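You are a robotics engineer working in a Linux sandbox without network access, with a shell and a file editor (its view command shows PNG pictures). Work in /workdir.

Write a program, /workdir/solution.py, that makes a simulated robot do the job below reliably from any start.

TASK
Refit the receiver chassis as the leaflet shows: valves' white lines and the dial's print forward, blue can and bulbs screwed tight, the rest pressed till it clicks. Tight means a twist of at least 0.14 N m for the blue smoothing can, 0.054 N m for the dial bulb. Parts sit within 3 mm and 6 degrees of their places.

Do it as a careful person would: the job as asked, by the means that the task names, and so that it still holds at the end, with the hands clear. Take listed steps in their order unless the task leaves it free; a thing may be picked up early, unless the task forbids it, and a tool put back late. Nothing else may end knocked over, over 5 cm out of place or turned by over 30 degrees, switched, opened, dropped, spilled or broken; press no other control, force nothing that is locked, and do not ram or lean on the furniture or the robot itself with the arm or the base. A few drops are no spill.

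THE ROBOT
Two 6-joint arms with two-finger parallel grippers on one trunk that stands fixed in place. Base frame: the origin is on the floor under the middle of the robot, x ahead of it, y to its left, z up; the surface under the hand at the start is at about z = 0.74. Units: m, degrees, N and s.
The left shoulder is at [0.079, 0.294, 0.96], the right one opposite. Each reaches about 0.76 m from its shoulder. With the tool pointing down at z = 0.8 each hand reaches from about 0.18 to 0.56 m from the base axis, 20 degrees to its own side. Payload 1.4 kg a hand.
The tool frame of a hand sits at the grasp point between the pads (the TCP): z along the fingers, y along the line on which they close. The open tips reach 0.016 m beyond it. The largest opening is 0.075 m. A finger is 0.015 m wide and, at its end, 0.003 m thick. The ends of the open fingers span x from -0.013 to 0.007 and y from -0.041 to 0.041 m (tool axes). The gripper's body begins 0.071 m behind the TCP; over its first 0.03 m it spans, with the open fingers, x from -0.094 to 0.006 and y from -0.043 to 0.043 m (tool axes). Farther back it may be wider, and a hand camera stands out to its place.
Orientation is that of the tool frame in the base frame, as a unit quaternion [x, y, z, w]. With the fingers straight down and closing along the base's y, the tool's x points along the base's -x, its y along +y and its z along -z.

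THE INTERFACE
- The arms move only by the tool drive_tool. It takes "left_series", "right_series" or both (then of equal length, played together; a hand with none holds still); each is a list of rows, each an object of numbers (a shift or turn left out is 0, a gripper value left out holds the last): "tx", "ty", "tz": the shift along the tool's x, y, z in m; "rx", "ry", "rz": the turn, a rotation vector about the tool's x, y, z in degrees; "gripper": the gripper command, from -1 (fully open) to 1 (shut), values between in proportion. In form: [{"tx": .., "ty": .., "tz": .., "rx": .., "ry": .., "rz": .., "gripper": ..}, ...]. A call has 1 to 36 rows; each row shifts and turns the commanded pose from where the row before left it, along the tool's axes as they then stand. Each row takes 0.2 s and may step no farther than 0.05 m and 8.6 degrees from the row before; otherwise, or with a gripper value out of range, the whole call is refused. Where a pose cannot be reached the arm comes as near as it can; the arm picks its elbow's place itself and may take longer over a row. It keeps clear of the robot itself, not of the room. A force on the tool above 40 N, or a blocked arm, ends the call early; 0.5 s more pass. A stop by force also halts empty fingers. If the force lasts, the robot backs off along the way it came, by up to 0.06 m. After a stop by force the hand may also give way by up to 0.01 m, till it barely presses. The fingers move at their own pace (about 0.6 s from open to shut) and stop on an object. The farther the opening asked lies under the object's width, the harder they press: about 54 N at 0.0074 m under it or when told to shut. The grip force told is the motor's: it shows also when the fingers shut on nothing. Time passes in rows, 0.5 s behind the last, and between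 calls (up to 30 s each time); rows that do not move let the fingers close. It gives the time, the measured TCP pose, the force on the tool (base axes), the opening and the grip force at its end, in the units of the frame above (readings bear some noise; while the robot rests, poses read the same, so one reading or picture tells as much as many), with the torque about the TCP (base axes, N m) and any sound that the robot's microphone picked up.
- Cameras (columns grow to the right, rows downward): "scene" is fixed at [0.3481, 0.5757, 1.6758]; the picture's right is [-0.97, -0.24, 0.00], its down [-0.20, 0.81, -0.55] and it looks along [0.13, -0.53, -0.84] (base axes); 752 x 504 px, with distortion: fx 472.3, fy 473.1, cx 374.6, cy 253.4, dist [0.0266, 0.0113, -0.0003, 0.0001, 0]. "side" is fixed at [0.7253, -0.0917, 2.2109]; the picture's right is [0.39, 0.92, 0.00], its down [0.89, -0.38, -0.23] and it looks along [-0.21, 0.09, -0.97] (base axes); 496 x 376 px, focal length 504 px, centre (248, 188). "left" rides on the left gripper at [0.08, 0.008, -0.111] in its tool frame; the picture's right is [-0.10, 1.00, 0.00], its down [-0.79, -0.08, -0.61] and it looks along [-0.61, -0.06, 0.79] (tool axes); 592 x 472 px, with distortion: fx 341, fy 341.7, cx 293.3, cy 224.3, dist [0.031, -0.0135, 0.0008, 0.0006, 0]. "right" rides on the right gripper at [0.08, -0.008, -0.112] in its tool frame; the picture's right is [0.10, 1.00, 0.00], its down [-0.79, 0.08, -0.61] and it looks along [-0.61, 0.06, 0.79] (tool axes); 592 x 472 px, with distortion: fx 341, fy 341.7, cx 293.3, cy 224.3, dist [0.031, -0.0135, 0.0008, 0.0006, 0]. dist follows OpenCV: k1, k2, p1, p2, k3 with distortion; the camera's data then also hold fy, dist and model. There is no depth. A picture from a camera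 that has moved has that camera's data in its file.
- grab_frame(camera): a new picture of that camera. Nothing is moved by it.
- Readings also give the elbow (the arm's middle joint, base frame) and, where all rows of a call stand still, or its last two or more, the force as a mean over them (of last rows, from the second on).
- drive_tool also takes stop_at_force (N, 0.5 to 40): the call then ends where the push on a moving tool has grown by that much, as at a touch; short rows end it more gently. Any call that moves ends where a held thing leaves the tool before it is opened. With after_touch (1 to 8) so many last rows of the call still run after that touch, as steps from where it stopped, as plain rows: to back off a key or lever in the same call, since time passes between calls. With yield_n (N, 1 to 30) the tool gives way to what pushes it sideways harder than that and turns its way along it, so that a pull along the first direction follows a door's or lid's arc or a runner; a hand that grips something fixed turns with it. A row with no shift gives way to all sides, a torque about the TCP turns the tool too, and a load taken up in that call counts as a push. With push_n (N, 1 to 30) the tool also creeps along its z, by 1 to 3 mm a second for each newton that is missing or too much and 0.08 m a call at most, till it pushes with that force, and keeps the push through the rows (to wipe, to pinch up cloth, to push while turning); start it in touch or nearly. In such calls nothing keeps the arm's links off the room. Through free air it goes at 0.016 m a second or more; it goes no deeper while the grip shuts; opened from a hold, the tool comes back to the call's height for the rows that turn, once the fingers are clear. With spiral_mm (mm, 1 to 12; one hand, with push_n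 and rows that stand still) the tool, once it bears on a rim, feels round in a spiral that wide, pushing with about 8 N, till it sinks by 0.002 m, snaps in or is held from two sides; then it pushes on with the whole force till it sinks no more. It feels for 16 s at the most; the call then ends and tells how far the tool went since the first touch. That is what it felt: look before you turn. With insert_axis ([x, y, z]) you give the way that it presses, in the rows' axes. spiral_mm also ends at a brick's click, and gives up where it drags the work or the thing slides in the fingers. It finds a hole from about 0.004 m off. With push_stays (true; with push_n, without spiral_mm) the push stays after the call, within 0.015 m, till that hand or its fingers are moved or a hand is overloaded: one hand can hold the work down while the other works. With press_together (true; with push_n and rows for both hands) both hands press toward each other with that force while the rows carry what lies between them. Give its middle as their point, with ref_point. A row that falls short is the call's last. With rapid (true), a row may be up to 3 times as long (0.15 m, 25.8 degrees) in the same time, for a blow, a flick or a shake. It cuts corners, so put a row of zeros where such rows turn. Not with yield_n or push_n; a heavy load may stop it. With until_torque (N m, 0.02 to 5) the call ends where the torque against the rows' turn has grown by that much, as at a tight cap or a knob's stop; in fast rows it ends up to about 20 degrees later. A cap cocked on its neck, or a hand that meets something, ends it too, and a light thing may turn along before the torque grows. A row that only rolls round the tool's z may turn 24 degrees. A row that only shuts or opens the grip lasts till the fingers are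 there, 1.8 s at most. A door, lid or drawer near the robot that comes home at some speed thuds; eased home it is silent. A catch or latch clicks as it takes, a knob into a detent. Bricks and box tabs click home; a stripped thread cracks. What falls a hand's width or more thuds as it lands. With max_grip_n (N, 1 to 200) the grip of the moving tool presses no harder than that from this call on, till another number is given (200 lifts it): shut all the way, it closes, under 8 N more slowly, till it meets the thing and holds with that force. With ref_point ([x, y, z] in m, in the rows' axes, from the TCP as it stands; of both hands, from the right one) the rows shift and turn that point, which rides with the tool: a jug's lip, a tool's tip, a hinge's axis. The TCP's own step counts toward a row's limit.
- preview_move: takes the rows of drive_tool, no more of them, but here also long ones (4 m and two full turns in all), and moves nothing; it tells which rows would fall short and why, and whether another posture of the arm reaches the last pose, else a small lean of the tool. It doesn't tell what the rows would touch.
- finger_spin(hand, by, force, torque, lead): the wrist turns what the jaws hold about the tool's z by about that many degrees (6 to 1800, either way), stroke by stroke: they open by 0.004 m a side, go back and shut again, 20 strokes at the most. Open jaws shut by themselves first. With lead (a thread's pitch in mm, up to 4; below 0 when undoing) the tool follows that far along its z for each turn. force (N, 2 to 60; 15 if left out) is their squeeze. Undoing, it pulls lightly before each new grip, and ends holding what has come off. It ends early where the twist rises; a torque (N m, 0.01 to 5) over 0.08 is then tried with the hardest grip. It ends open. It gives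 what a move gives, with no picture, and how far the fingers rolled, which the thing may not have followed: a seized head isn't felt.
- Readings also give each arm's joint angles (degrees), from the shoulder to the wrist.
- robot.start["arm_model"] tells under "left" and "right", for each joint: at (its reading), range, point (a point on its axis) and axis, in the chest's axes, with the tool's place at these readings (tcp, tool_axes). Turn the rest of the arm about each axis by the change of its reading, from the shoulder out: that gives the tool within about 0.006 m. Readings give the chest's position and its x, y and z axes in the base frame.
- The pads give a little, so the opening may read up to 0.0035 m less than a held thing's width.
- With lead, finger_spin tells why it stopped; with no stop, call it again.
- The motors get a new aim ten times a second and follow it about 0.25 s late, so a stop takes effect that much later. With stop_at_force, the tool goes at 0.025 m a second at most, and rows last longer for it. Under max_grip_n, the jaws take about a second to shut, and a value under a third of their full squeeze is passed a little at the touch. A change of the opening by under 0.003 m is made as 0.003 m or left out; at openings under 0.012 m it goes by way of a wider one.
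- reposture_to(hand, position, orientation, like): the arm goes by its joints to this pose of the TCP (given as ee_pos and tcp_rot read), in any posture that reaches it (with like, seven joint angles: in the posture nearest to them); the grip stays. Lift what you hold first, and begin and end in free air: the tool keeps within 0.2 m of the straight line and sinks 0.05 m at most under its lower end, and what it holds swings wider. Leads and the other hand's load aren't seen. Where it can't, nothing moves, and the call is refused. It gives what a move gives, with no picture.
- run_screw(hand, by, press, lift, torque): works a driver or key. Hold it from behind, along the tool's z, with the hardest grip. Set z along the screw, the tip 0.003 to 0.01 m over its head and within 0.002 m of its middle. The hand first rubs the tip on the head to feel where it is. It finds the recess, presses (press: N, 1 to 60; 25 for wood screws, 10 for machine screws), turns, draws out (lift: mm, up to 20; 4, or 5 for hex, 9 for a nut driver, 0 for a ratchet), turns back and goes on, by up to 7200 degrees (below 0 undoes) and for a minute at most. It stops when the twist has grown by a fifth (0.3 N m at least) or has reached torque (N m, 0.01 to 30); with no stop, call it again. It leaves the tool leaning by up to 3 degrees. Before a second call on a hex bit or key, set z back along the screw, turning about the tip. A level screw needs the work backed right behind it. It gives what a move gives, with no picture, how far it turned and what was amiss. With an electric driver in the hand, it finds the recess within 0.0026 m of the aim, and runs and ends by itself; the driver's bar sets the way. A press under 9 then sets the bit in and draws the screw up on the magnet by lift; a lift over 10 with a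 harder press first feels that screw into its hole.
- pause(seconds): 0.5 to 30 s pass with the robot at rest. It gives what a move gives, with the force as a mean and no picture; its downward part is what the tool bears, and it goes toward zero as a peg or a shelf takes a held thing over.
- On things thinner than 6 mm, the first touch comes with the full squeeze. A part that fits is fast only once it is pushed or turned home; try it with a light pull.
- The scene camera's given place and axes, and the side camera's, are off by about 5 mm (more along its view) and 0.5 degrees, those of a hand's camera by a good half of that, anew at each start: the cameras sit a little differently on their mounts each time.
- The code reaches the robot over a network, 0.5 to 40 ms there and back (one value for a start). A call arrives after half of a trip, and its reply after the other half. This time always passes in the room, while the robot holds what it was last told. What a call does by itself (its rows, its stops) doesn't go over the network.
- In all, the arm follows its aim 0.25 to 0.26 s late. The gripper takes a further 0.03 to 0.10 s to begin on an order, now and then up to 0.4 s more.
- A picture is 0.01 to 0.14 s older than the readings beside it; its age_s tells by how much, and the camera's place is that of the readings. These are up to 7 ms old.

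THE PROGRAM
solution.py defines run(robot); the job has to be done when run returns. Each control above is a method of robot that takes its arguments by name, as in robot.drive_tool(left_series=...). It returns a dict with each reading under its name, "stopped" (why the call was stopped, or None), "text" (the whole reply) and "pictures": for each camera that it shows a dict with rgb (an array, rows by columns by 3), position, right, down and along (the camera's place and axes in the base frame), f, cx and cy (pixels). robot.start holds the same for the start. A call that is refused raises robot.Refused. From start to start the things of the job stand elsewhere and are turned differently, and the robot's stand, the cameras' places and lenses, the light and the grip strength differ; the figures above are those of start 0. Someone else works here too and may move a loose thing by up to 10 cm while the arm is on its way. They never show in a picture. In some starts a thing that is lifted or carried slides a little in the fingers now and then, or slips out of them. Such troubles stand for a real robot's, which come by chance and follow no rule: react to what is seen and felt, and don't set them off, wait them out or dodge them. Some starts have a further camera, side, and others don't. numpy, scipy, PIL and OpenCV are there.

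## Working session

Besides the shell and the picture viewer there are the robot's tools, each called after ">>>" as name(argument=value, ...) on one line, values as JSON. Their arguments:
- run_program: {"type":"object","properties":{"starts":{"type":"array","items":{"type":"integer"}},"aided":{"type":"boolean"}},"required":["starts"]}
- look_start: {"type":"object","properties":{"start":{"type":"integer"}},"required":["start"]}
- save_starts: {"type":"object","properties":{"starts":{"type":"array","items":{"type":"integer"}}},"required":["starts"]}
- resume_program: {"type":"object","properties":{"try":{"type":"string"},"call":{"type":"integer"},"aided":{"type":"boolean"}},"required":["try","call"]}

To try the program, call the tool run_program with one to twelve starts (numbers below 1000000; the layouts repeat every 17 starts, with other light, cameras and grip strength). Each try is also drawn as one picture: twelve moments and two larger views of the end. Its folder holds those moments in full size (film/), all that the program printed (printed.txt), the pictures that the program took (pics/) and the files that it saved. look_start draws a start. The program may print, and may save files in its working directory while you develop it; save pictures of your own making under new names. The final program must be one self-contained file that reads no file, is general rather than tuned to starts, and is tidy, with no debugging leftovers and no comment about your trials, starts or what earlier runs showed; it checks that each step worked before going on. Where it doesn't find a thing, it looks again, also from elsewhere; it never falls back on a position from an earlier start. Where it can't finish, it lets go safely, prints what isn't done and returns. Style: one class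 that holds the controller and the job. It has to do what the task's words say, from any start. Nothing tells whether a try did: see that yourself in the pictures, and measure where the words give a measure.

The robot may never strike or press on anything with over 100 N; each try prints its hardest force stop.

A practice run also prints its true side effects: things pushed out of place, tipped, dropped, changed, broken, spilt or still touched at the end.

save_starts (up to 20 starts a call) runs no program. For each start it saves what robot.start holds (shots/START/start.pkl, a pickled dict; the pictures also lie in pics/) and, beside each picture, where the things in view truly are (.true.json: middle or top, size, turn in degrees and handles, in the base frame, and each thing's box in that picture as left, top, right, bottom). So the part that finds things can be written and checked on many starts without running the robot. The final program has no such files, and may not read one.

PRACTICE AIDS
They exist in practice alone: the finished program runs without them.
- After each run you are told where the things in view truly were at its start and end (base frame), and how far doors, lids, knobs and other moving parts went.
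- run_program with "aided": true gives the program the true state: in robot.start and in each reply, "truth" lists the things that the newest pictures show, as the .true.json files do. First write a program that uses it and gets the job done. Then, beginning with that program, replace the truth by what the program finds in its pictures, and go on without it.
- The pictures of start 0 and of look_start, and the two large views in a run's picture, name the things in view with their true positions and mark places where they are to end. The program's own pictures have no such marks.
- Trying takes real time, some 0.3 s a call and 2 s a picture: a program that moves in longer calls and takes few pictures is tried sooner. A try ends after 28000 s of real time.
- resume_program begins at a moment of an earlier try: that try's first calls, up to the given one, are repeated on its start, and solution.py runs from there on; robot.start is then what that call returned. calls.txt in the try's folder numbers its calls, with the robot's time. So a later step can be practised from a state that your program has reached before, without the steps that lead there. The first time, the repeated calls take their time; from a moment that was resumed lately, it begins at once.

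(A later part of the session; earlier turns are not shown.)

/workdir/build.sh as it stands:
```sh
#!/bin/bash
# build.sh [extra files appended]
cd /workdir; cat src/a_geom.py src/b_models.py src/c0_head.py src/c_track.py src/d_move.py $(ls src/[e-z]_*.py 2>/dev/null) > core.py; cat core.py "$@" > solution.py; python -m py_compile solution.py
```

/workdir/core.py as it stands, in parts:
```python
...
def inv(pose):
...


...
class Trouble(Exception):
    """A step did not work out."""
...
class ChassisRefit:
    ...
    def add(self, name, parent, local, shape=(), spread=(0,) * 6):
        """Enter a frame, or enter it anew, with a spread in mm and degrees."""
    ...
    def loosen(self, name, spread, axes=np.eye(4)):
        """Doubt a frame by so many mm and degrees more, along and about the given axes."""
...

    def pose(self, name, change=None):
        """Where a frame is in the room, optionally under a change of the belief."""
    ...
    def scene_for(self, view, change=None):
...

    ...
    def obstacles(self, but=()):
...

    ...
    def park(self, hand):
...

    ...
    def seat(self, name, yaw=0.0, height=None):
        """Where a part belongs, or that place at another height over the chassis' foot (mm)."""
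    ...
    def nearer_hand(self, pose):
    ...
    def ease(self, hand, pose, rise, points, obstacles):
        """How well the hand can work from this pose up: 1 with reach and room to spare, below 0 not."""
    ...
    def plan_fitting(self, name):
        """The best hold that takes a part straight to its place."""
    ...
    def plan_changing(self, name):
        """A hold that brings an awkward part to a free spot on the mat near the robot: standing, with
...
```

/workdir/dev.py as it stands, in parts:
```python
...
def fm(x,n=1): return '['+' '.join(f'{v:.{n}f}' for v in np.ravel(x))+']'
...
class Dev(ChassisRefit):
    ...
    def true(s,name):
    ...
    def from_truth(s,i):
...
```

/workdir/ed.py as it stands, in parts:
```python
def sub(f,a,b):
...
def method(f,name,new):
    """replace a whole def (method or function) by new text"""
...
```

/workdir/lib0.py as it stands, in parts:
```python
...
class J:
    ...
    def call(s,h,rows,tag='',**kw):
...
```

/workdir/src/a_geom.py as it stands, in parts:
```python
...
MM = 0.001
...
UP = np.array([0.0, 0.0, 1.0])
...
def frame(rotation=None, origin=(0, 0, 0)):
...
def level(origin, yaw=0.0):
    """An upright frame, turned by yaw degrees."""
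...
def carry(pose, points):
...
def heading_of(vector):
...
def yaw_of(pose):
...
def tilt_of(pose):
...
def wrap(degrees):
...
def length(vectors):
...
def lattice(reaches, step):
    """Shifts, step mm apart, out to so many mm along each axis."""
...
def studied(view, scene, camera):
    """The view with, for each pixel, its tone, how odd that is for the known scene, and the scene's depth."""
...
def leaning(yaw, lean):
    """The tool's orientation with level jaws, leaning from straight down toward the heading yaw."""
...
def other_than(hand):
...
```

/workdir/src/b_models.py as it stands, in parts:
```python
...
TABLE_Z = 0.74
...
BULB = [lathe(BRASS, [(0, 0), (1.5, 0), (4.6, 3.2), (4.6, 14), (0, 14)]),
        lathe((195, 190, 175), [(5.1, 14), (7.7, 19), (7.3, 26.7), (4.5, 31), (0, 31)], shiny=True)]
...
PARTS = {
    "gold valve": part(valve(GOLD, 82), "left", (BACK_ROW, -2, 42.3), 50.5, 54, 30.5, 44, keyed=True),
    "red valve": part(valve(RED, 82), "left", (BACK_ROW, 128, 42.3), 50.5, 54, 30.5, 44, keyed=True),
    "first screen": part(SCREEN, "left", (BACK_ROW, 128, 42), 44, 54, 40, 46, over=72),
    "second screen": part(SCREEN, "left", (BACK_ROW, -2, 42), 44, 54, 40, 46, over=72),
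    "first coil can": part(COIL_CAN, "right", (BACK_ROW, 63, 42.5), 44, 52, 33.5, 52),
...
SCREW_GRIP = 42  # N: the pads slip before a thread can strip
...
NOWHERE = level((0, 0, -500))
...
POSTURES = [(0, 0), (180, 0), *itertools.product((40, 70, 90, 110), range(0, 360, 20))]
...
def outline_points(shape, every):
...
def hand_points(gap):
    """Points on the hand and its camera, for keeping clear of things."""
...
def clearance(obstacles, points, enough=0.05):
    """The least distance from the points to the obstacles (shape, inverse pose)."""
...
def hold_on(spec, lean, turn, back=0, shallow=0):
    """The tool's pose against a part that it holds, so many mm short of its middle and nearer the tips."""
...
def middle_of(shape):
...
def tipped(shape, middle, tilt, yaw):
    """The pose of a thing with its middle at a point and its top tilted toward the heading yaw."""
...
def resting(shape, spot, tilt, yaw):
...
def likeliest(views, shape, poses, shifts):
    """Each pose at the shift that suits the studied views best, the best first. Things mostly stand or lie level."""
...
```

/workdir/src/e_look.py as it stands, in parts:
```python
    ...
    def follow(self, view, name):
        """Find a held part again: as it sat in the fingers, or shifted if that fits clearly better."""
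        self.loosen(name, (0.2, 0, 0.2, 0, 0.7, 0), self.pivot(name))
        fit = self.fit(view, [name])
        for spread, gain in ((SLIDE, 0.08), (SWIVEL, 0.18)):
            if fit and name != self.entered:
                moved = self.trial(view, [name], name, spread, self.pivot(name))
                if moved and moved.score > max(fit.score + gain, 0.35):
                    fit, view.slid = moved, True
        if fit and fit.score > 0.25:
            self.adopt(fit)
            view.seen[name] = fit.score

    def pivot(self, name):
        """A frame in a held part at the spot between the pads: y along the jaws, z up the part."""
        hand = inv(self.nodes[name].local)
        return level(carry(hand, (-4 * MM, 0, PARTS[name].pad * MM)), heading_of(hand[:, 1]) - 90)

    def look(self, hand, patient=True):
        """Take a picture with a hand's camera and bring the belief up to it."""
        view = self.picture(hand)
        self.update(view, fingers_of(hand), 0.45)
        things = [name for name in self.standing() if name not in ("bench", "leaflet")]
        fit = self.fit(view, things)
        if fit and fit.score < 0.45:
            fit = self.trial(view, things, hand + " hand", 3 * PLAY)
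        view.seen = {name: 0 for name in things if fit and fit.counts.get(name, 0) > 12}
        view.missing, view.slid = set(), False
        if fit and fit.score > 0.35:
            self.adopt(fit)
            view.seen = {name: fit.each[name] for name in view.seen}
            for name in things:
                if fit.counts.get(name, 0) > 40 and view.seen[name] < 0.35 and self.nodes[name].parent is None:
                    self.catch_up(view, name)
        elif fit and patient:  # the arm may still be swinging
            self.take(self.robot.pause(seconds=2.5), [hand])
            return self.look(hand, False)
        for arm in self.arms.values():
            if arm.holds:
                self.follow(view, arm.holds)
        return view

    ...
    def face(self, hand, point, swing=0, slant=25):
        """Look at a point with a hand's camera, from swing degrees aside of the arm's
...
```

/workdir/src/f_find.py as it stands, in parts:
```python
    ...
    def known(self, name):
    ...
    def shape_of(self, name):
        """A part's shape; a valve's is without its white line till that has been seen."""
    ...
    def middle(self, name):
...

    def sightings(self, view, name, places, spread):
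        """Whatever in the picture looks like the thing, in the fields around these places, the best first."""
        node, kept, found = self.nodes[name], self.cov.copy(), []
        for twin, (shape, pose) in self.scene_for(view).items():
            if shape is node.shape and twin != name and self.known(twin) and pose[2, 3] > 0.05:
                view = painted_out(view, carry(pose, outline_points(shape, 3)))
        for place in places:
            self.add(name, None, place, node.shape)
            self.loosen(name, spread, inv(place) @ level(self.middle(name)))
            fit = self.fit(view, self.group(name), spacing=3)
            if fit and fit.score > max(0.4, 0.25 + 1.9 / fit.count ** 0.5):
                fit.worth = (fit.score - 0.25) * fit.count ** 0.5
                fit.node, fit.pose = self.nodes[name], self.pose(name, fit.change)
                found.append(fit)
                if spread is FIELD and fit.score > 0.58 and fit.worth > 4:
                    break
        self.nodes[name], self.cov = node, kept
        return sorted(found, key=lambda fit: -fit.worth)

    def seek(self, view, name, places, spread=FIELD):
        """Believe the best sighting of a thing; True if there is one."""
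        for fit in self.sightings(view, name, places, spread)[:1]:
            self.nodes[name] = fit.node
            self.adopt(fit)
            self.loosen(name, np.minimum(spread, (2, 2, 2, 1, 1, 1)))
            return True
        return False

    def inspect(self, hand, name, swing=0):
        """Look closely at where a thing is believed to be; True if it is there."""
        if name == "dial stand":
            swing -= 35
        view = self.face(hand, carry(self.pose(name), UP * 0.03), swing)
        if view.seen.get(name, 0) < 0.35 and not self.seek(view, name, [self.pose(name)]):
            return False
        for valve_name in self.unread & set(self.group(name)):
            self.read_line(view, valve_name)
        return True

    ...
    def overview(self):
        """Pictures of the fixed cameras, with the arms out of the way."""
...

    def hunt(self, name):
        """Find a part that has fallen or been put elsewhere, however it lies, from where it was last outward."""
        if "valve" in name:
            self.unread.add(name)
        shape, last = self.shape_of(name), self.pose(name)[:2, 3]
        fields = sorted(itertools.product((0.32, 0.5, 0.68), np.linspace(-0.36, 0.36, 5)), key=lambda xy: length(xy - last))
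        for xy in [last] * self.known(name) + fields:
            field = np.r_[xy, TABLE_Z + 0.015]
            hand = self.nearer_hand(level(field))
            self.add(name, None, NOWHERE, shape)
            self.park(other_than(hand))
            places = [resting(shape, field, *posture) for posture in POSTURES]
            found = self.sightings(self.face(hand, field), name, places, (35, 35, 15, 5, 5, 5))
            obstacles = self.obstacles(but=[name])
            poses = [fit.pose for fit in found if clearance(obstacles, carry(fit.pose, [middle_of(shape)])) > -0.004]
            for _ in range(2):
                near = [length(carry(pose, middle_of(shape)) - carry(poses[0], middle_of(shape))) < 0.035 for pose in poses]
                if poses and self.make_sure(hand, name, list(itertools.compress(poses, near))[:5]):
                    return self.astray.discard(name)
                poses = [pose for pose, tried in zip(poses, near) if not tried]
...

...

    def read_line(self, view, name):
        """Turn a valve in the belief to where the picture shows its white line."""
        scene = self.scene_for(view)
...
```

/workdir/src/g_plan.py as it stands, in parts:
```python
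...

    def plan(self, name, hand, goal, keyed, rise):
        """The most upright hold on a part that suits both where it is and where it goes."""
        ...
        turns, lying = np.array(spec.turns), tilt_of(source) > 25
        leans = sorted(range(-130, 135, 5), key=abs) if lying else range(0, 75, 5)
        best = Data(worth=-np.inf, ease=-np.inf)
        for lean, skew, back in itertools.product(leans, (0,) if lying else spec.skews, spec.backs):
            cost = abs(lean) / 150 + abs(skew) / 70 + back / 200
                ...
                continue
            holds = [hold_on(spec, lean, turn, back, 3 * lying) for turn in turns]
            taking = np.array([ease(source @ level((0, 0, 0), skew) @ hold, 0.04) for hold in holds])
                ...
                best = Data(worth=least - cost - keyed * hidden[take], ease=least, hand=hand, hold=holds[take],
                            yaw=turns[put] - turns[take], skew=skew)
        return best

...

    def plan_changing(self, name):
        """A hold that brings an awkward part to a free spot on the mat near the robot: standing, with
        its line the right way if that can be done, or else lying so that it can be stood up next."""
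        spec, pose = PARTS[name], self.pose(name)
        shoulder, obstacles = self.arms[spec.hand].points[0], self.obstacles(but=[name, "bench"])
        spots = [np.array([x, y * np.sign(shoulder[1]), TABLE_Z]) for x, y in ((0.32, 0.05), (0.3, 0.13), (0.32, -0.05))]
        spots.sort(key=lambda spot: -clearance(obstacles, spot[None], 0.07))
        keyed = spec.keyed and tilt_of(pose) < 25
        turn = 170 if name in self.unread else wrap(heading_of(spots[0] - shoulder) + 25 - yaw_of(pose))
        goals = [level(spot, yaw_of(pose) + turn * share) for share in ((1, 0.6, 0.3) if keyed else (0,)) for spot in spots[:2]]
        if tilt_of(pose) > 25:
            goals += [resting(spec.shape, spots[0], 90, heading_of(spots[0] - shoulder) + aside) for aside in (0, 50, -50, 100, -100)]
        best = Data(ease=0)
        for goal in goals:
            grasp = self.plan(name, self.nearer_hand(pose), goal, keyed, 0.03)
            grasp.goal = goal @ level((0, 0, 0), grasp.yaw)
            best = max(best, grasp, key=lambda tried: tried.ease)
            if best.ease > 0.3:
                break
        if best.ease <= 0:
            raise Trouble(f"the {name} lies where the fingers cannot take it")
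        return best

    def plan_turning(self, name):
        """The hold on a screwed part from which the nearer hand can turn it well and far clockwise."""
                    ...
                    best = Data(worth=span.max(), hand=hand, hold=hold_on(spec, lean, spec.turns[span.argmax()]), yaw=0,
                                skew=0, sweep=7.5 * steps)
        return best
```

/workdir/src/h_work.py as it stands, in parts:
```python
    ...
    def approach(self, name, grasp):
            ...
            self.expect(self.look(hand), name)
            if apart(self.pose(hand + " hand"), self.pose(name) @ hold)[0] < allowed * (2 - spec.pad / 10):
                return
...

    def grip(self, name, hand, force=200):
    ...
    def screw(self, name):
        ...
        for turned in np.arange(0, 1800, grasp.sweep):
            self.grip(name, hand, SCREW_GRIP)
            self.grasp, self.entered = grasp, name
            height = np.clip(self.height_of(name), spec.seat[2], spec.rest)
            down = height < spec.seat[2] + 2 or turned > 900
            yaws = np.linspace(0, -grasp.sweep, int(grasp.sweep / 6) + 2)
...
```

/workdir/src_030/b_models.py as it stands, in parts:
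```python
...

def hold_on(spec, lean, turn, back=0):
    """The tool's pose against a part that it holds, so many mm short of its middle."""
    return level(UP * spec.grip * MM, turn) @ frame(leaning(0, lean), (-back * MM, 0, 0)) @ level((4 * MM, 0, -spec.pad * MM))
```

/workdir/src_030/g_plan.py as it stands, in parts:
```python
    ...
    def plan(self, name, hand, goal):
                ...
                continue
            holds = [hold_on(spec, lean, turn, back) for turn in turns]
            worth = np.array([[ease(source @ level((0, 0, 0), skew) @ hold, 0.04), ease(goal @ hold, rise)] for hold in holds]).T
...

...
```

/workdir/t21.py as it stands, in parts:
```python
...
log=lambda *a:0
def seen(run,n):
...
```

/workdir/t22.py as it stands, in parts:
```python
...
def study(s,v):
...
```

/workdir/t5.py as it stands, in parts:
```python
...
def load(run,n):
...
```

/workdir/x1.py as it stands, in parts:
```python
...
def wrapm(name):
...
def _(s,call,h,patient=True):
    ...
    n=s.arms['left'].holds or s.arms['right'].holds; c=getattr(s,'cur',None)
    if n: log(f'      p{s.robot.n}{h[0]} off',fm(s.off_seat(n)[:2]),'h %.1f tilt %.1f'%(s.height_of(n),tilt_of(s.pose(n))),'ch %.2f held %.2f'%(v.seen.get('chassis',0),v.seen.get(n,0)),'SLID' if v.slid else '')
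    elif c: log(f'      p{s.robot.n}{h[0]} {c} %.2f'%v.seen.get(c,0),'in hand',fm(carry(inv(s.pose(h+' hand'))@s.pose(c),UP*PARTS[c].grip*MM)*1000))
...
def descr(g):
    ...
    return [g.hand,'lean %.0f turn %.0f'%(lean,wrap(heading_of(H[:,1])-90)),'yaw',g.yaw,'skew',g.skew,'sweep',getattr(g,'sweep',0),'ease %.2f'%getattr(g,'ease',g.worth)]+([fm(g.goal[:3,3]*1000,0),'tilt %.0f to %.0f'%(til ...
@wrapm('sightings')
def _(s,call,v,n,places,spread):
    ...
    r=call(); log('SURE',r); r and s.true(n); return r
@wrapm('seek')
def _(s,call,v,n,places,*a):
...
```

```bash
cd /workdir && cat ed.py && python - <<'E'
from ed import *
old=open('src_030/f_find.py').read()
seek=old[old.index('    def seek('):old.index('    def inspect(')]
s=open('src/f_find.py').read()
s=s[:s.index('    def sightings(')]+seek+s[s.index('    def inspect('):]
s=s[:s.index('    def hunt(')]+'''    def study(self, view):
        return studied(view, self.scene_for(view), self.pose(view.camera))

    def gaze(self, point, swing=0):
        """A steep view of a point from the nearer hand, studied for what is odd in it."""
        hand = self.nearer_hand(level(point))
        self.park(other_than(hand))
        return self.study(self.face(hand, point, swing, 5 if swing else -5))

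    def hunting_grounds(self, last):
        """Views, each with the middle and the reach (mm) of its field: where a part was last, then everywhere."""
        yield self.gaze(last), last, (130, 130, 0)
        for view in self.overview():
            for y in (-0.24, 0.3)[::int(np.copysign(1, -last[1]))]:
                yield self.study(view), np.array([0.52, y, last[2]]), (320, 1000 * abs(y) + 30, 0)
        for field in sorted(lattice((200, 400, 0), 200) + (0.54, 0.03, last[2]), key=lambda field: length(field - last)):
            yield self.gaze(field), field, (130, 130, 0)

    def hunt(self, name):
        """Find a part that has fallen or been put elsewhere, however it lies."""
        if "valve" in name:
            self.unread.add(name)
        shape, tried = self.shape_of(name), [NOWHERE[:3, 3]]
        last = np.r_[(self.pose(name) if self.known(name) else self.seat(name))[:2, 3], TABLE_Z + 0.015]
        self.add(name, None, NOWHERE, shape)
        for view, field, reach in self.hunting_grounds(last):
            poses = [resting(shape, field, *posture) for posture in POSTURES]
            for _ in range(2):
                shifts = lattice(reach, 5)
                guess = likeliest([view], shape, poses, shifts[cdist(field + shifts, tried).min(1) > 0.04])[0]
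                if guess.worth < 0.1:
                    break
                tried.append(np.r_[guess.middle[:2], field[2]])
                guess = pinned_down([self.gaze(guess.middle, swing) for swing in (40, -40, 0)], shape, guess.middle)
                if guess.worth > 0.25:
                    self.add(name, None, guess.pose, shape)
                    self.loosen(name, (2, 2, 2, 2, 2, 0), level(middle_of(shape)))
                    return self.astray.discard(name)
        raise Trouble(f"the {name} is nowhere to be seen")

'''+s[s.index('    def read_line('):]
open('src/f_find.py','w').write(s)
s=open('x1.py').read()
a=s.index("@wrapm('sightings')"); b=s.index("@wrapm('seek')")
s=s[:a]+'''def gs(g): return '%.2f %s t%.0f/%.0f'%(g.worth,fm(g.middle*1000,0),tilt_of(g.pose),heading_of(g.pose[:,2]))
_pd=pinned_down
def pinned_down(v,sh,m):
    g=_pd(v,sh,m); log('PINNED',fm(m*1000,0),gs(g)); return g
'''+s[b:]
s=s.replace(",'SLID' if v.slid else ''","")
open('x1.py','w').write(s)
sub('src/e_look.py','fit, view.slid = moved, True','fit = moved')
sub('src/e_look.py','view.missing, view.slid = set(), False','view.missing = set()')
E
./build.sh; cat > t24.py <<'E'
from t21 import *
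run=sys.argv[1]; R=pickle.load(open(f'runs/{run}/drops.pkl','rb')); rng=np.random.default_rng(0); out=[]
for r in R:
    name=r['name']; c=np.array(r['truth']['centre'])
    if 'dial' in name: continue
    sh=lambda n:PARTS[n].shape[:-2] if 'valve' in n else PARTS[n].shape
    show=lambda g:'%.2f %s t%.0f/%.0f'%(g.worth,fm((g.middle-c)*1000,0),tilt_of(g.pose),heading_of(g.pose[:,2]))
    V=[]
    for n in r['pics']: s,v=seen(run,n); V.append(s.study(v))
    s,v=load(run,r['scene']); S=s.study(v); shape=sh(name); t=time.time()
    f=np.r_[r['last'],.755]; g0=likeliest(V[:1],shape,[resting(shape,f,*p) for p in POSTURES],lattice((130,130,0),5))[0]
    y=.3 if c[1]>0 else -.24; f=np.r_[.52,y,.755]; g1=likeliest([S],shape,[resting(shape,f,*p) for p in POSTURES],lattice((320,abs(y)*1000+30,0),5))[0]
    g=pinned_down(V[1:],shape,c+.02); out.append((name,c,g.pose,g.middle))
    print(name,r['truth']['tilt'],'| near',show(g0),'| far',show(g1),'| pin',show(g),'| false',*['%s %.2f'%(n.split()[-2 if 'valve' in n else -1],pinned_down(V[1:],sh(n),c+np.r_[rng.choice([-.08,.08],2),0]).worth) for n in rng.choice(['black valve','glass valve','grey valve','first screen','first bulb','tuning drum'],2,False)],'%.0fs'%(time.time()-t),flush=True)
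pickle.dump(out,open(f'runs/{run}/poses.pkl','wb'))
E
export OMP_NUM_THREADS=1 OPENBLAS_NUM_THREADS=1; (timeout 570 python t24.py 032_start15 > v/a.txt 2>&1 & timeout 570 python t24.py 032_start16 > v/b.txt 2>&1; wait); cat v/a.txt v/b.txt
```

```text
def sub(f,a,b):
    f='/workdir/'+f; s=open(f).read(); assert s.count(a)==1,(f,a,s.count(a)); open(f,'w').write(s.replace(a,b))
def method(f,name,new):
    """replace a whole def (method or function) by new text"""
    import re
    f='/workdir/'+f; s=open(f).read()
    m=re.search(r'^( *)def '+name+r'\(',s,re.M); assert m,name
    ind=m.group(1); rest=s[m.end():]
    e=re.search(r'\n\n+(?= {0,%d}[^ \n])'%len(ind),rest)
    end=m.end()+(e.start() if e else len(rest.rstrip('\n')))
    open(f,'w').write(s[:m.start()]+new.strip('\n')+s[end:])
gold valve 36 | near 0.46 [19 -8 -15] t90/-60 | far 0.57 [5 9 10] t40/-100 | pin 0.62 [11 -3 -1] t37/-97 | false bulb -0.02 screen -0.08 73s
red valve 39 | near 0.50 [12 1 -5] t70/-60 | far 0.34 [2 5 9] t40/-60 | pin 0.50 [12 -3 -1] t37/-88 | false black 0.07 glass 0.07 64s
first screen 0 | near 0.45 [7 -1 4] t90/-20 | far 0.67 [4 7 21] t40/-80 | pin 0.88 [12 -4 0] t0/0 | false bulb 0.06 drum 0.07 93s
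second screen 0 | near 0.43 [32 13 -27] t0/0 | far 0.43 [288 -112 -21] t40/-140 | pin 0.76 [10 -2 1] t0/0 | false drum -0.15 bulb 0.09 83s
first coil can 0 | near 0.55 [119 43 -73] t0/0 | far 0.60 [39 -148 -76] t40/-80 | pin 0.91 [9 -3 0] t0/0 | false screen 0.07 bulb 0.01 70s
grey valve 94 | near 0.31 [19 -5 -23] t110/20 | far 0.36 [233 191 -27] t90/0 | pin 0.51 [11 -2 -1] t95/9 | false black 0.09 grey 0.09 72s
blue can 90 | near 0.58 [5 -1 1] t90/40 | far 0.50 [9 -4 1] t90/40 | pin 0.73 [8 -3 1] t90/33 | false drum 0.10 black 0.07 76s
gold valve 93 | near 0.45 [-15 -3 20] t110/80 | far 0.59 [5 12 15] t90/100 | pin 0.70 [5 3 -1] t93/108 | false bulb 0.09 screen 0.08 76s
red valve 93 | near 0.48 [3 3 0] t90/40 | far 0.39 [2 -0 0] t90/40 | pin 0.61 [5 3 0] t93/37 | false black 0.12 glass 0.09 65s
first screen 90 | near 0.15 [146 -183 24] t70/60 | far 0.70 [351 -506 24] t110/0 | pin 0.89 [5 5 0] t88/-14 | false bulb 0.21 drum -0.15 92s
second screen 90 | near 0.54 [106 -157 32] t40/0 | far 0.90 [4 5 15] t90/120 | pin 1.02 [6 3 -1] t90/-63 | false drum 0.06 bulb 0.06 87s
first coil can 90 | near 0.35 [3 4 1] t90/80 | far 0.45 [3 4 14] t40/-80 | pin 0.74 [3 3 -0] t90/87 | false screen 0.08 bulb 0.12 68s
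second coil can 108 | near 0.61 [-56 95 7] t90/80 | far 0.66 [6 8 7] t90/0 | pin 0.53 [3 3 0] t107/-11 | false black 0.07 grey 0.07 68s
glass valve 112 | near 0.25 [8 31 5] t90/40 | far 0.18 [-14 -20 5] t90/-60 | pin 0.18 [5 10 -1] t113/-3 | false drum 0.29 black 0.23 55s
```

```bash
cd /workdir && python - <<'E'
from ed import *
sub('src/f_find.py','np.array([0.52, y, last[2]]), (320, 1000 * abs(y) + 30, 0)','np.array([0.5, y, last[2]]), lattice((270, 1000 * abs(y) + 30, 0), 7)')
s=open('src/f_find.py').read().replace('(130, 130, 0)','lattice((130, 130, 0), 5)').replace("                shifts = lattice(reach, 5)\n","").replace("view, field, reach in","view, field, shifts in").replace("the middle and the reach (mm) of its field","the middle of its field and the shifts to try").replace("guess.worth > 0.25:","guess.worth > 0.05 + 0.2 * np.mean([solid.trust for solid in shape]):")
open('src/f_find.py','w').write(s)
E
./build.sh; cat > t25.py <<'E'
from t5 import *
log=lambda *a:0
C={15:[('gold valve',.515,.166,.785,36,-95),('gold valve',.447,.178,.755,93,-6),('red valve',.548,.17,.786,39,-88),('second screen',.522,-.018,.813,0,0),('first coil can',.666,-.112,.861,0,0),('black valve',.512,.221,.771,92,180),('grey valve',.607,.034,.797,94,11),('blue can',.606,-.276,.77,90,33),('voltage plug',.528,-.222,.766,0,0),('first bulb',.499,-.237,.761,83,60),('second bulb',.394,-.294,.747,83,-4)],
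16:[('gold valve',.645,.213,.755,93,108),('red valve',.528,.235,.77,93,37),('first screen',.444,.661,.76,90,-14),('second screen',.631,.33,.76,90,-63),('first coil can',.527,-.199,.771,90,88),('second coil can',.584,-.293,.765,108,-11),('black valve',.599,.23,.764,108,-20),('glass valve',.599,.28,.765,112,-13),('grey valve',.528,.076,.797,90,-85),('blue can',.512,-.284,.77,91,1),('voltage plug',.393,-.122,.751,90,46),('second bulb',.453,-.228,.76,81,85)],14:[('first coil can',.577,-.237,.765,109,-1)]}
if __name__=='__main__':
 for i in map(int,sys.argv[1:]):
  st=pickle.load(open(f'/workdir/shots/{i}/start.pkl','rb'))
  s=Dev(Data(start=st,Refused=Exception)); s.from_truth(i); s.unread=set()
  for n in PARTS:
    for c in [c for c in C[i] if c[0]==n]:
        sh=PARTS[n].shape; X=tipped(sh,c[1:4],*c[4:]); s.add(n,None,X,sh); out=[n,fm(np.array(c[1:4])*1000,0),'t%d/%d'%c[4:]]; t=time.time()
        if 'valve' in n: s.unread.add(n); s.nodes[n].local=X@level((0,0,0),40)
        try:
            for _ in range(5):
                if tilt_of(s.pose(n))<25: s.unread.discard(n)
                if n not in s.unread:
                    g=s.plan_fitting(n)
                    if g.ease>.1: out+=['| FIT',g.hand[0],descr(g)[1][5:8],'%.2f'%g.ease]; break
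                g=s.plan_changing(n); out+=['|',g.hand[0],descr(g)[1][5:9],'%.2f'%g.ease,*descr(g)[-2:]]; s.nodes[n].local=g.goal
        except Trouble as e: out+=['| NO']
        print(*out,'%.0fs'%(time.time()-t),flush=True)
    s.add(n,'chassis',inv(s.pose('chassis'))@s.seat(n),PARTS[n].shape)
E
export OMP_NUM_THREADS=1 OPENBLAS_NUM_THREADS=1; (timeout 570 python t25.py 15 14 > v/a.txt 2>&1 & timeout 570 python t25.py 16 > v/b.txt 2>&1; wait); cat v/a.txt v/b.txt; python -c "
from core import *
import pickle
st=pickle.load(open('shots/1/start.pkl','rb')); print(st['arm_model']['left']['range'],st['arm_model']['right']['range'])"
```

```text
gold valve [515 166 785] t36/-95 | l -30  0.77 [320 50 740] tilt 0 to 0 | l -0 t 0.93 [320 50 740] tilt 0 to 0 | FIT l 50  0.99 9s
gold valve [447 178 755] t93/-6 | NO 9s
red valve [548 170 786] t39/-88 | l -30  0.84 [320 50 740] tilt 0 to 0 | FIT l 35  0.90 3s
second screen [522 -18 813] t0/0 | FIT l 60  0.97 1s
first coil can [666 -112 861] t0/0 | FIT r 55  0.76 1s
black valve [512 221 771] t92/180 | l -35  0.62 [320 50 740] tilt 0 to 0 | FIT l 50  0.91 4s
grey valve [607 34 797] t94/11 | NO 8s
blue can [606 -276 770] t90/33 | r 115  0.63 [295 -74 756] tilt 90 to 44 | FIT r 75  0.85 6s
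voltage plug [528 -222 766] t0/0 | FIT r 10  1.00 1s
first bulb [499 -237 761] t83/60 | FIT r 75  0.33 2s
second bulb [394 -294 747] t83/-4 | FIT r 60  0.47 2s
first coil can [577 -237 765] t109/-1 | r 125  0.89 [296 -73 757] tilt 90 to 44 | FIT l 65  0.37 10s
gold valve [645 213 755] t93/108 | NO 22s
red valve [528 235 770] t93/37 | NO 10s
first screen [444 661 760] t90/-14 | FIT l 60  0.94 0s
second screen [631 330 760] t90/-63 | l 120  0.65 [298 71 760] tilt 90 to -44 | FIT r 50  0.89 11s
first coil can [527 -199 771] t90/88 | r 110  0.92 [296 -73 757] tilt 90 to 44 | FIT l 55  0.89 17s
second coil can [584 -293 765] t108/-11 | r 125  0.90 [296 -73 757] tilt 90 to 44 | FIT r 75  0.71 5s
black valve [599 230 764] t108/-20 | l 130  0.64 [289 80 755] tilt 90 to -44 | l 70 t 0.76 [320 50 740] tilt 0 to 0 | FIT l 40  0.96 5s
glass valve [599 280 765] t112/-13 | l 125  0.62 [288 81 755] tilt 90 to -44 | l 70 t 0.76 [320 50 740] tilt 0 to 0 | FIT l 30  0.98 5s
grey valve [528 76 797] t90/-85 | NO 11s
blue can [512 -284 770] t91/1 | r 95 t 0.78 [295 -74 756] tilt 90 to 44 | FIT r 75  0.85 6s
voltage plug [393 -122 751] t90/46 | r 80 t 0.61 [320 -50 740] tilt 0 to 0 | FIT r 5 t 0.99 6s
second bulb [453 -228 760] t81/85 | FIT r -70 0.21 2s
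[[-148.0, 173.0], [-88.0, 118.0], [0.0, 0.0], [2.0, 175.0], [-88.0, 88.0], [2.0, 178.0], [-118.0, 118.0]] [[-148.0, 173.0], [-88.0, 118.0], [0.0, 0.0], [2.0, 175.0], [-88.0, 88.0], [2.0, 178.0], [-118.0, 118.0]]
```

```bash
cd /workdir && cat > t26.py <<'E'
from t25 import *
for i,c in ((15,C[15][1]),(15,C[15][6]),(16,C[16][0]),(16,C[16][1]),(16,C[16][8])):
  st=pickle.load(open(f'/workdir/shots/{i}/start.pkl','rb'))
  s=Dev(Data(start=st,Refused=Exception)); s.from_truth(i); s.unread=set()
  for n in PARTS:
    if n==c[0]: break
    s.add(n,'chassis',inv(s.pose('chassis'))@s.seat(n),PARTS[n].shape)
  sp=PARTS[n]; X=tipped(sp.shape,c[1:4],*c[4:]); ob=s.obstacles([n]); print(c,'self %.0f'%(1000*clearance(ob,carry(X,outline_points(sp.shape,5)))))
  for sh,up,op in ((3,0,44),(8,0,44),(8,0,39),(8,-14,44),(8,12,44),(8,-32,40)):
    P=hand_points(op*MM); b=max((s.ease('left',X@level(UP*up*MM)@hold_on(sp,l,t,0,sh),.04,P,ob),l,t) for l in range(-130,135,10) for t in range(-180,180,15))
    print('  ',sh,up,op,'%.2f %d %d'%b,end=';')
  print()
E
python t26.py
```

```text
('gold valve', 0.447, 0.178, 0.755, 93, -6) self -1
   3 0 44 0.01 130 75;   8 0 44 0.15 100 15;   8 0 39 0.05 100 15;   8 -14 44 0.28 100 15;   8 12 44 -0.04 130 75;   8 -32 40 0.35 100 15;
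('grey valve', 0.607, 0.034, 0.797, 94, 11) self -1
   3 0 44 -0.18 120 -105;   8 0 44 -0.18 -90 105;   8 0 39 -0.18 -90 105;   8 -14 44 -0.37 110 -105;   8 12 44 -0.07 120 -15;   8 -32 40 -0.11 110 -15;
('gold valve', 0.645, 0.213, 0.755, 93, 108) self -0
   3 0 44 -0.06 -20 90;   8 0 44 -0.14 -20 90;   8 0 39 -0.09 -60 165;   8 -14 44 0.06 -40 -180;   8 12 44 -0.10 10 -120;   8 -32 40 0.27 -40 165;
('red valve', 0.528, 0.235, 0.77, 93, 37) self -6
   3 0 44 -0.24 -100 120;   8 0 44 -0.29 -100 120;   8 0 39 -0.29 -100 120;   8 -14 44 0.75 130 0;   8 12 44 -0.24 90 -90;   8 -32 40 0.95 120 0;
('grey valve', 0.528, 0.076, 0.797, 90, -85) self -0
   3 0 44 -0.12 90 90;   8 0 44 -0.09 100 0;   8 0 39 -0.09 100 0;   8 -14 44 -0.08 120 0;   8 12 44 -0.12 130 15;   8 -32 40 -0.07 50 90;
```

```bash
cd /workdir && python - <<'E'
from ed import *
method('src/b_models.py','hold_on','''def hold_on(spec, lean, turn, back=0):
    """The tool's pose against a part that it holds, so many mm short of its middle."""
    pads = level(UP * spec.grip * MM, turn) @ frame(leaning(0, lean), (-back * MM, 0, 0))
    return pads @ level(np.array([4, 0, -spec.pad]) * MM)''')
f='src/g_plan.py'
sub(f,'def plan(self, name, hand, goal, keyed, rise):','def plan(self, name, hand, goal, keyed, rise, lower=0.0):')
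sub(f,'''        leans = sorted(range(-130, 135, 5), key=abs) if lying else range(0, 75, 5)
''','''        leans = sorted(range(-130, 135, 10), key=abs) if lying else range(0, 75, 5)
        if lying:
            spec = Data(**{**vars(spec), "pad": max(spec.pad + 2, 11), "grip": spec.grip * (1 - lower), "skews": (0,)})
''')
sub(f,'(0,) if lying else spec.skews','spec.skews')
sub(f,'hold_on(spec, lean, turn, back, 3 * lying)','hold_on(spec, lean, turn, back)')
sub(f,'yaw=turns[put] - turns[take], skew=skew)','yaw=turns[put] - turns[take], skew=skew, pad=spec.pad)')
sub(f,'skew=0, sweep=','skew=0, pad=spec.pad, sweep=')
method(f,'plan_changing','''    def plan_changing(self, name):
        """A hold that brings an awkward part to a free spot on the mat near the robot: standing, with
        its line the right way if that can be done, or else lying so that it can be taken well next."""
        spec, pose = PARTS[name], self.pose(name)
        shoulder, obstacles = self.arms[spec.hand].points[0], self.obstacles(but=[name, "bench"])
        spots = [np.array([x, y * np.sign(shoulder[1]), TABLE_Z]) for x, y in ((0.32, 0.05), (0.3, 0.13), (0.32, -0.05))]
        spots.sort(key=lambda spot: -clearance(obstacles, spot[None], 0.07))
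        outward, lying = heading_of(spots[0] - shoulder), tilt_of(pose) > 25
        keyed = spec.keyed and not lying
        turn = 170 if name in self.unread else wrap(outward + 25 - yaw_of(pose))
        goals = [level(spot, yaw_of(pose) + turn * share)
                 for share in ((1, 0.6, 0.3) if keyed else (0,)) for spot in spots[:2] if spec.shape is not BULB]
        if lying or not goals:
            goals += [resting(spec.shape, spots[0], 90, outward + aside) for aside in (0, 180, 60, -60)]
        best = Data(ease=-np.inf)
        for lower, goal in itertools.product((0, 0.35, 0.7) if lying else (0,), goals):
            grasp = self.plan(name, self.nearer_hand(pose), goal, keyed, 0.03, lower)
            if grasp.ease > best.ease:
                best, grasp.goal = grasp, goal @ level((0, 0, 0), grasp.yaw)
            if best.ease > 0.3:
                break
        if best.ease < -0.2:
            raise Trouble(f"the {name} lies where the fingers cannot take it")
        return best''')
sub('src/e_look.py','PARTS[name].pad * MM','self.grasp.pad * MM')
sub('src/h_work.py','allowed * (2 - spec.pad / 10)','allowed * (2 - grasp.pad / 10)')
sub('src/h_work.py','''            self.grip(name, hand, SCREW_GRIP)
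            self.grasp, self.entered = grasp, name
''','''            self.grasp, self.entered = grasp, name
            self.grip(name, hand, SCREW_GRIP)
''')
E
./build.sh; export OMP_NUM_THREADS=1 OPENBLAS_NUM_THREADS=1; (timeout 570 python t25.py 15 14 > v/a.txt 2>&1 & timeout 570 python t25.py 16 > v/b.txt 2>&1; wait); cat v/a.txt v/b.txt | sed -E 's/\[[0-9 -]*\] tilt/t/g'
```

```text
gold valve [515 166 785] t36/-95 | l -30  0.88 t 0 to 0 | FIT r 50  0.94 5s
gold valve [447 178 755] t93/-6 | l 90 t 0.31 t 90 to -44 | l 70 t 0.92 t 0 to 0 | FIT l 50  0.99 9s
red valve [548 170 786] t39/-88 | l -30  0.86 t 0 to 0 | FIT l 35  0.90 3s
second screen [522 -18 813] t0/0 | FIT l 60  0.97 1s
first coil can [666 -112 861] t0/0 | FIT r 55  0.76 1s
black valve [512 221 771] t92/180 | l -40  0.85 t 0 to 0 | FIT l 50  0.91 3s
grey valve [607 34 797] t94/11 | l -90  -0.01 t 90 to 136 | l -40  0.92 t 0 to 0 | l -0 t 0.92 t 0 to 0 | FIT l 30  0.99 19s
blue can [606 -276 770] t90/33 | r 120  0.97 t 90 to 44 | FIT r 80  1.00 3s
voltage plug [528 -222 766] t0/0 | FIT r 10  1.00 1s
first bulb [499 -237 761] t83/60 | r 90 t 0.30 t 90 to 44 | FIT r 70  0.28 15s
second bulb [394 -294 747] t83/-4 | FIT r 60  0.31 1s
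first coil can [577 -237 765] t109/-1 | r 130  0.99 t 90 to 44 | FIT l 60  0.44 5s
gold valve [645 213 755] t93/108 | l -50  0.34 t 0 to 0 | FIT l 45  0.26 14s
red valve [528 235 770] t93/37 | l 130  0.83 t 90 to -44 | l 70 t 0.92 t 0 to 0 | FIT l 35  0.97 10s
first screen [444 661 760] t90/-14 | FIT l 60  0.94 0s
second screen [631 330 760] t90/-63 | l 120  0.64 t 90 to -44 | FIT r 50  0.89 6s
first coil can [527 -199 771] t90/88 | r 110  0.92 t 90 to 44 | FIT l 60  0.89 9s
second coil can [584 -293 765] t108/-11 | r 130  0.99 t 90 to 44 | FIT r 70  0.44 3s
black valve [599 230 764] t108/-20 | l 130  0.79 t 90 to -44 | l 70 t 0.92 t 0 to 0 | FIT l 40  0.96 4s
glass valve [599 280 765] t112/-13 | l 130  0.99 t 90 to -44 | l 80 t 0.95 t 0 to 0 | FIT l 30  0.96 3s
grey valve [528 76 797] t90/-85 | l -80  -0.15 t 90 to 136 | l -40  0.92 t 0 to 0 | FIT l 25  0.89 20s
blue can [512 -284 770] t91/1 | r 100  1.00 t 90 to 44 | FIT r 80  1.00 3s
voltage plug [393 -122 751] t90/46 | r 80 t 0.52 t 0 to 0 | FIT r 5 t 0.99 4s
second bulb [453 -228 760] t81/85 | r 90 t 0.12 t 90 to 44 | FIT r 70  0.28 18s
```

```bash
cd /workdir && python - <<'E'
s=open('x1.py').read()
s+='''@wrapm('hunt')
def _(s,call,n):
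    call(); s.true(n)
'''
open('x1.py','w').write(s)
E
./build.sh dev.py x1.py xdrop.py
```

```text
(no output)
```

>>> run_program(starts=[18], aided=true)

```text
start 18: the program ran to its end; ended at 10323 s after 3324 calls; force stops 0; side effects: none; picture: runs/033_start18/film.png
truly, at the start (base frame, m): receiver chassis middle [0.557, -0.007, 0.784], turned -89.0 degrees; black dial glass middle [0.464, -0.386, 0.774], turned 177.0 degrees; red valve middle [0.506, 0.225, 0.787], turned -75.0 degrees; gold valve middle [0.443, 0.236, 0.787], turned -135.0 degrees; grey valve middle [0.517, 0.29, 0.783], turned -90.0 degrees; glass valve middle [0.58, 0.279, 0.792], turned -115.0 degrees; black valve middle [0.569, 0.214, 0.789], turned -60.0 degrees; cream tuning drum middle [0.454, 0.301, 0.758], turned -100.0 degrees; copper coil can middle [0.619, -0.232, 0.779], turned -94.0 degrees; silver valve screen middle [0.448, 0.388, 0.771], turned -89.0 degrees; copper coil can middle [0.615, -0.298, 0.779], turned -94.0 degrees; silver valve screen middle [0.665, 0.339, 0.771], turned -96.0 degrees; blue smoothing can middle [0.551, -0.294, 0.781], turned -94.0 degrees; green voltage plug middle [0.555, -0.228, 0.758], turned -94.0 degrees; dial bulb middle [0.492, -0.224, 0.761], turned -94.0 degrees; dial bulb middle [0.487, -0.29, 0.761], turned -94.0 degrees
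truly, at the end (base frame, m): receiver chassis middle [0.544, -0.012, 0.784], turned -93.0 degrees; black dial glass middle [0.473, -0.416, 0.774], turned 179.0 degrees; red valve middle [0.632, 0.108, 0.825], turned -94.0 degrees; gold valve middle [0.687, -0.049, 0.755], turned 179.0 degrees; grey valve middle [0.547, 0.049, 0.819], turned -93.0 degrees; glass valve middle [0.541, -0.015, 0.829], turned -93.0 degrees; black valve middle [0.541, -0.079, 0.825], turned -92.0 degrees; cream tuning drum middle [0.55, 0.115, 0.823], turned -11.0 degrees; copper coil can middle [0.676, -0.229, 0.76], turned -83.0 degrees; silver valve screen middle [0.653, 0.512, 0.76], turned 93.0 degrees; copper coil can middle [0.615, 0.047, 0.816], turned -59.0 degrees; silver valve screen middle [0.606, 0.42, 0.76], turned 90.0 degrees; blue smoothing can middle [0.538, -0.142, 0.818], turned -162.0 degrees; green voltage plug middle [0.475, -0.151, 0.796], turned -122.0 degrees; dial bulb middle [0.487, 0.092, 0.812], turned -5.0 degrees; dial bulb middle [0.317, -0.053, 0.746], turned -38.0 degrees
he first screen lies where the fingers cannot take it.
At the first screen: the left arm was stopped on its way.
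At the first screen: the first screen lies where the fingers cannot take it.
FAILED first screen
At the second screen: the second screen is not in the fingers.
At the second screen: the second screen is not where it was.
At the second screen: the second screen is not where it was.
At the second screen: the right arm was stopped on its way.
At the second screen: the fingers do not get to the second screen.
At the second screen: the second screen lies where the fingers cannot take it.
FAILED second screen
At the first coil can: the first coil can is not in the fingers.
At the second coil can: the second coil can is not where it was.
At the second coil can: the right arm was stopped on its way.
At the second coil can: the right arm was stopped on its way.
At the second coil can: the right arm was stopped on its way.
At the second coil can: the right arm was stopped on its way.
At the second coil can: the second coil can is not where it was.
FAILED second coil can
At the black valve: the black valve is not where it was.
At the black valve: the black valve is not where it was.
At the black valve: the black valve is not in the fingers.
At the glass valve: the glass valve is not in the fingers.
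At the glass valve: the glass valve is not where it was.
At the grey valve: the grey valve is not in the fingers.
At the grey valve: the grey valve is not where it was.
At the grey valve: the grey valve is not where it was.
At the grey valve: the grey valve is not where it was.
At the blue can: the blue can is not where it was.
At the blue can: the second coil can is not where it was.
At the blue can: the blue can is not in the fingers.
At the voltage plug: the second coil can is not where it was.
At the voltage plug: the voltage plug is not in the fingers.
At the first bulb: the first bulb is not in the fingers.
At the first bulb: the second coil can is not where it was.
At the first bulb: the first bulb is not where it was.
At the first bulb: the first bulb is not in the fingers.
At the second bulb: the second bulb is not in the fingers.
At the second bulb: the second coil can is not where it was.
At the second bulb: the second bulb is not in the fingers.
At the second bulb: the fingers do not get to the second bulb.
At the second bulb: the fingers do not get to the second bulb.
At the second bulb: the fingers do not get to the second bulb.
FAILED second bulb
```

```bash
cd /workdir; cat > ev.sh <<'E'
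#!/bin/bash
# ev.sh run : the events of a log
awk '/^(PLAN|INJECT|PINNED|TROUBLE|LEFT|LINE|STOP)/{print n": "$0; if($1=="PINNED")p=1; next} /^   true/&&p{print; p=0} /^[0-9]+ [0-9]+s/{n=$1;p=0}' /workdir/runs/$1/log.txt | sed -E 's/foot.top \[[^]]*\] //; s/\| believed.*//; s/^   true [a-z ]*/   T /; s/(solution\.)?(Trouble|Halted): the//; s/hand out of reach, approached as far as the arm can//; s/ skew 0 sweep 0//' | cut -c1-${2:-130}
E
chmod +x ev.sh; ./ev.sh 033_start18 | wc -l; ./ev.sh 033_start18 | head -90
```

```text
415
14: LINE grey valve True 0.6 [0.0]
14: LINE red valve False -9.4 [15.0]
14: LINE gold valve True -45.4 [-45.0]
14: LINE black valve False -9.4 [30.0]
14: LINE glass valve False -9.4 [-25.0]
18: PLAN gold valve fitting left lean 45 turn -8 yaw 0.0 ease 0.95
25: LINE gold valve True -44.4 [-44.0]
27: INJECT gold valve 7 25 [499 213 849]
33: STOP stopped in row 24 (left hand): the held thing left the tool; the commanded pose is now the measured one
50: PINNED [666 -52 770] 0.18 [691 -47 754] t93/92
59: PINNED [696 -23 795] 0.20 [689 -46 755] t90/96
65: PINNED [759 -219 770] 0.06 [710 -198 708] t85/16
71: PINNED [234 -1 795] -0.12 [218 23 720] t0/0
78: PINNED [752 216 770] 0.09 [786 189 765] t87/-40
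85: PINNED [577 -107 775] 0.07 [552 -152 738] t88/4
91: PINNED [577 -44 775] 0.06 [528 -92 713] t0/0
98: PINNED [542 251 770] 0.08 [574 234 730] t93/173
104: PINNED [591 188 770] 0.11 [606 222 727] t90/-100
112: PINNED [660 65 796] 0.11 [674 59 753] t93/-93
121: PINNED [760 -20 775] 0.13 [720 -37 732] t93/95
129: PINNED [665 -225 770] 0.07 [650 -254 730] t85/-76
142: PINNED [850 245 796] 0.07 [834 204 753] t93/-28
148: PINNED [785 245 796] 0.11 [756 218 773] t93/-95
157: PINNED [350 -100 770] 0.06 [350 -86 708] t85/16
165: PINNED [395 -40 770] 0.06 [367 -26 708] t85/16
173: PINNED [445 -260 770] 0.06 [488 -277 725] t88/-89
173: STOP stops so far: 1 stopped in row 13 (right hand): the arm was blocked (forearm on something outside); the commanded pose i
180: PINNED [640 -480 770] 0.06 [677 -510 764] t90/-143
191: PINNED [455 290 770] 0.08 [469 290 730] t90/-112
199: PINNED [635 555 770] -0.15 [668 590 833] t88/-109
210: PINNED [455 -305 796] -0.02 [496 -290 733] t83/-145
214: STOP right : row 5 (row 5: the arm would meet the robot's body; short by 0.003 m and 1.0 degrees) stops so far: 1
217: PINNED [435 -490 770] 0.07 [414 -511 730] t84/-104
226: PINNED [420 560 770] -0.25 [406 575 790] t29/-143
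232: PINNED [385 540 781] -0.21 [350 578 838] t25/-141
245: PINNED [663 -116 770] 0.14 [685 -67 757] t83/95
251: PINNED [668 -51 770] 0.18 [691 -47 753] t93/89
260: PINNED [689 -16 796] 0.20 [690 -46 754] t92/90
266: PINNED [766 -233 770] 0.06 [788 -212 708] t85/16
273: PINNED [752 216 770] 0.10 [786 182 752] t84/-40
279: PINNED [738 104 770] 0.07 [773 103 772] t90/-8
286: PINNED [479 -261 770] 0.08 [488 -233 725] t93/-94
292: PINNED [577 -107 775] 0.07 [557 -151 738] t87/-173
299: PINNED [535 272 770] 0.08 [528 280 729] t90/-114
305: PINNED [626 90 775] 0.08 [647 123 753] t93/137
316: PINNED [760 -20 775] 0.12 [712 -34 736] t87/118
323: PINNED [615 130 770] 0.07 [646 132 740] t93/165
332: PINNED [665 -225 770] 0.09 [652 -260 730] t93/85
343: PINNED [585 210 775] 0.11 [604 234 729] t93/84
349: PINNED [670 100 770] 0.11 [669 94 759] t87/87
357: PINNED [845 245 796] 0.07 [810 223 759] t90/-17
363: PINNED [795 245 796] 0.09 [763 202 766] t93/-96
372: PINNED [345 -100 770] 0.06 [352 -79 708] t85/16
380: PINNED [380 -50 770] 0.06 [352 -36 708] t85/16
386: PINNED [465 -210 770] 0.07 [496 -237 728] t87/-97
395: PINNED [470 280 770] 0.08 [438 245 720] t93/80
401: PINNED [400 115 770] 0.06 [365 129 708] t85/16
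404: STOP stops so far: 2 stopped in row 9 (right hand): the arm was blocked (forearm on something outside); the commanded pose is
411: PINNED [655 -485 770] 0.07 [696 -509 727] t90/-100
417: PINNED [440 -245 770] 0.07 [489 -273 725] t88/95
428: PINNED [635 555 770] -0.21 [684 576 817] t73/168
433: STOP stops so far: 3 stopped in row 5 (right hand): the arm was blocked; the commanded pose is now the measured one
438: STOP right : row 8 (row 8: the arm would meet the robot's body; short by 0.019 m and 6.0 degrees) stops so far: 3
441: PINNED [410 -480 796] 0.06 [419 -514 812] t85/-43
450: PINNED [400 545 770] -0.22 [358 583 813] t28/-123
463: PINNED [658 -115 770] 0.13 [681 -67 760] t87/87
469: PINNED [668 -50 770] 0.17 [697 -43 749] t90/94
478: PINNED [689 -9 796] 0.20 [688 -46 755] t93/92
484: PINNED [766 -233 770] 0.06 [788 -212 708] t85/16
491: PINNED [752 216 770] 0.09 [775 194 757] t93/144
497: PINNED [731 83 770] 0.10 [688 47 738] t90/-92
504: PINNED [479 -261 770] 0.08 [487 -233 725] t93/-95
510: PINNED [577 -107 775] 0.07 [555 -150 740] t90/-168
517: PINNED [535 272 770] 0.08 [532 280 726] t88/-104
523: PINNED [626 90 775] 0.08 [655 104 758] t88/53
531: PINNED [670 60 796] 0.10 [669 27 753] t87/-93
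540: PINNED [760 -20 775] 0.12 [720 -34 733] t93/97
547: PINNED [615 130 770] 0.07 [649 132 738] t90/160
556: PINNED [670 -235 770] 0.10 [652 -260 730] t87/88
564: PINNED [700 -130 770] 0.08 [691 -113 744] t87/-83
573: PINNED [585 210 775] 0.11 [604 234 730] t93/84
579: PINNED [660 295 770] 0.10 [615 266 726] t87/80
587: PINNED [840 245 796] 0.06 [824 204 752] t90/-15
593: PINNED [785 245 796] 0.12 [754 218 774] t93/-95
602: PINNED [345 -100 770] 0.06 [352 -79 708] t85/16
610: PINNED [375 -45 770] 0.06 [348 -31 708] t85/16
619: PINNED [405 120 770] 0.06 [426 113 708] t85/16
625: PINNED [470 280 770] 0.07 [437 246 722] t93/83
628: STOP stops so far: 4 stopped in row 12 (right hand): the arm was blocked (forearm on something outside); the commanded pose i
635: PINNED [660 -485 770] 0.07 [678 -509 730] t85/-100
```

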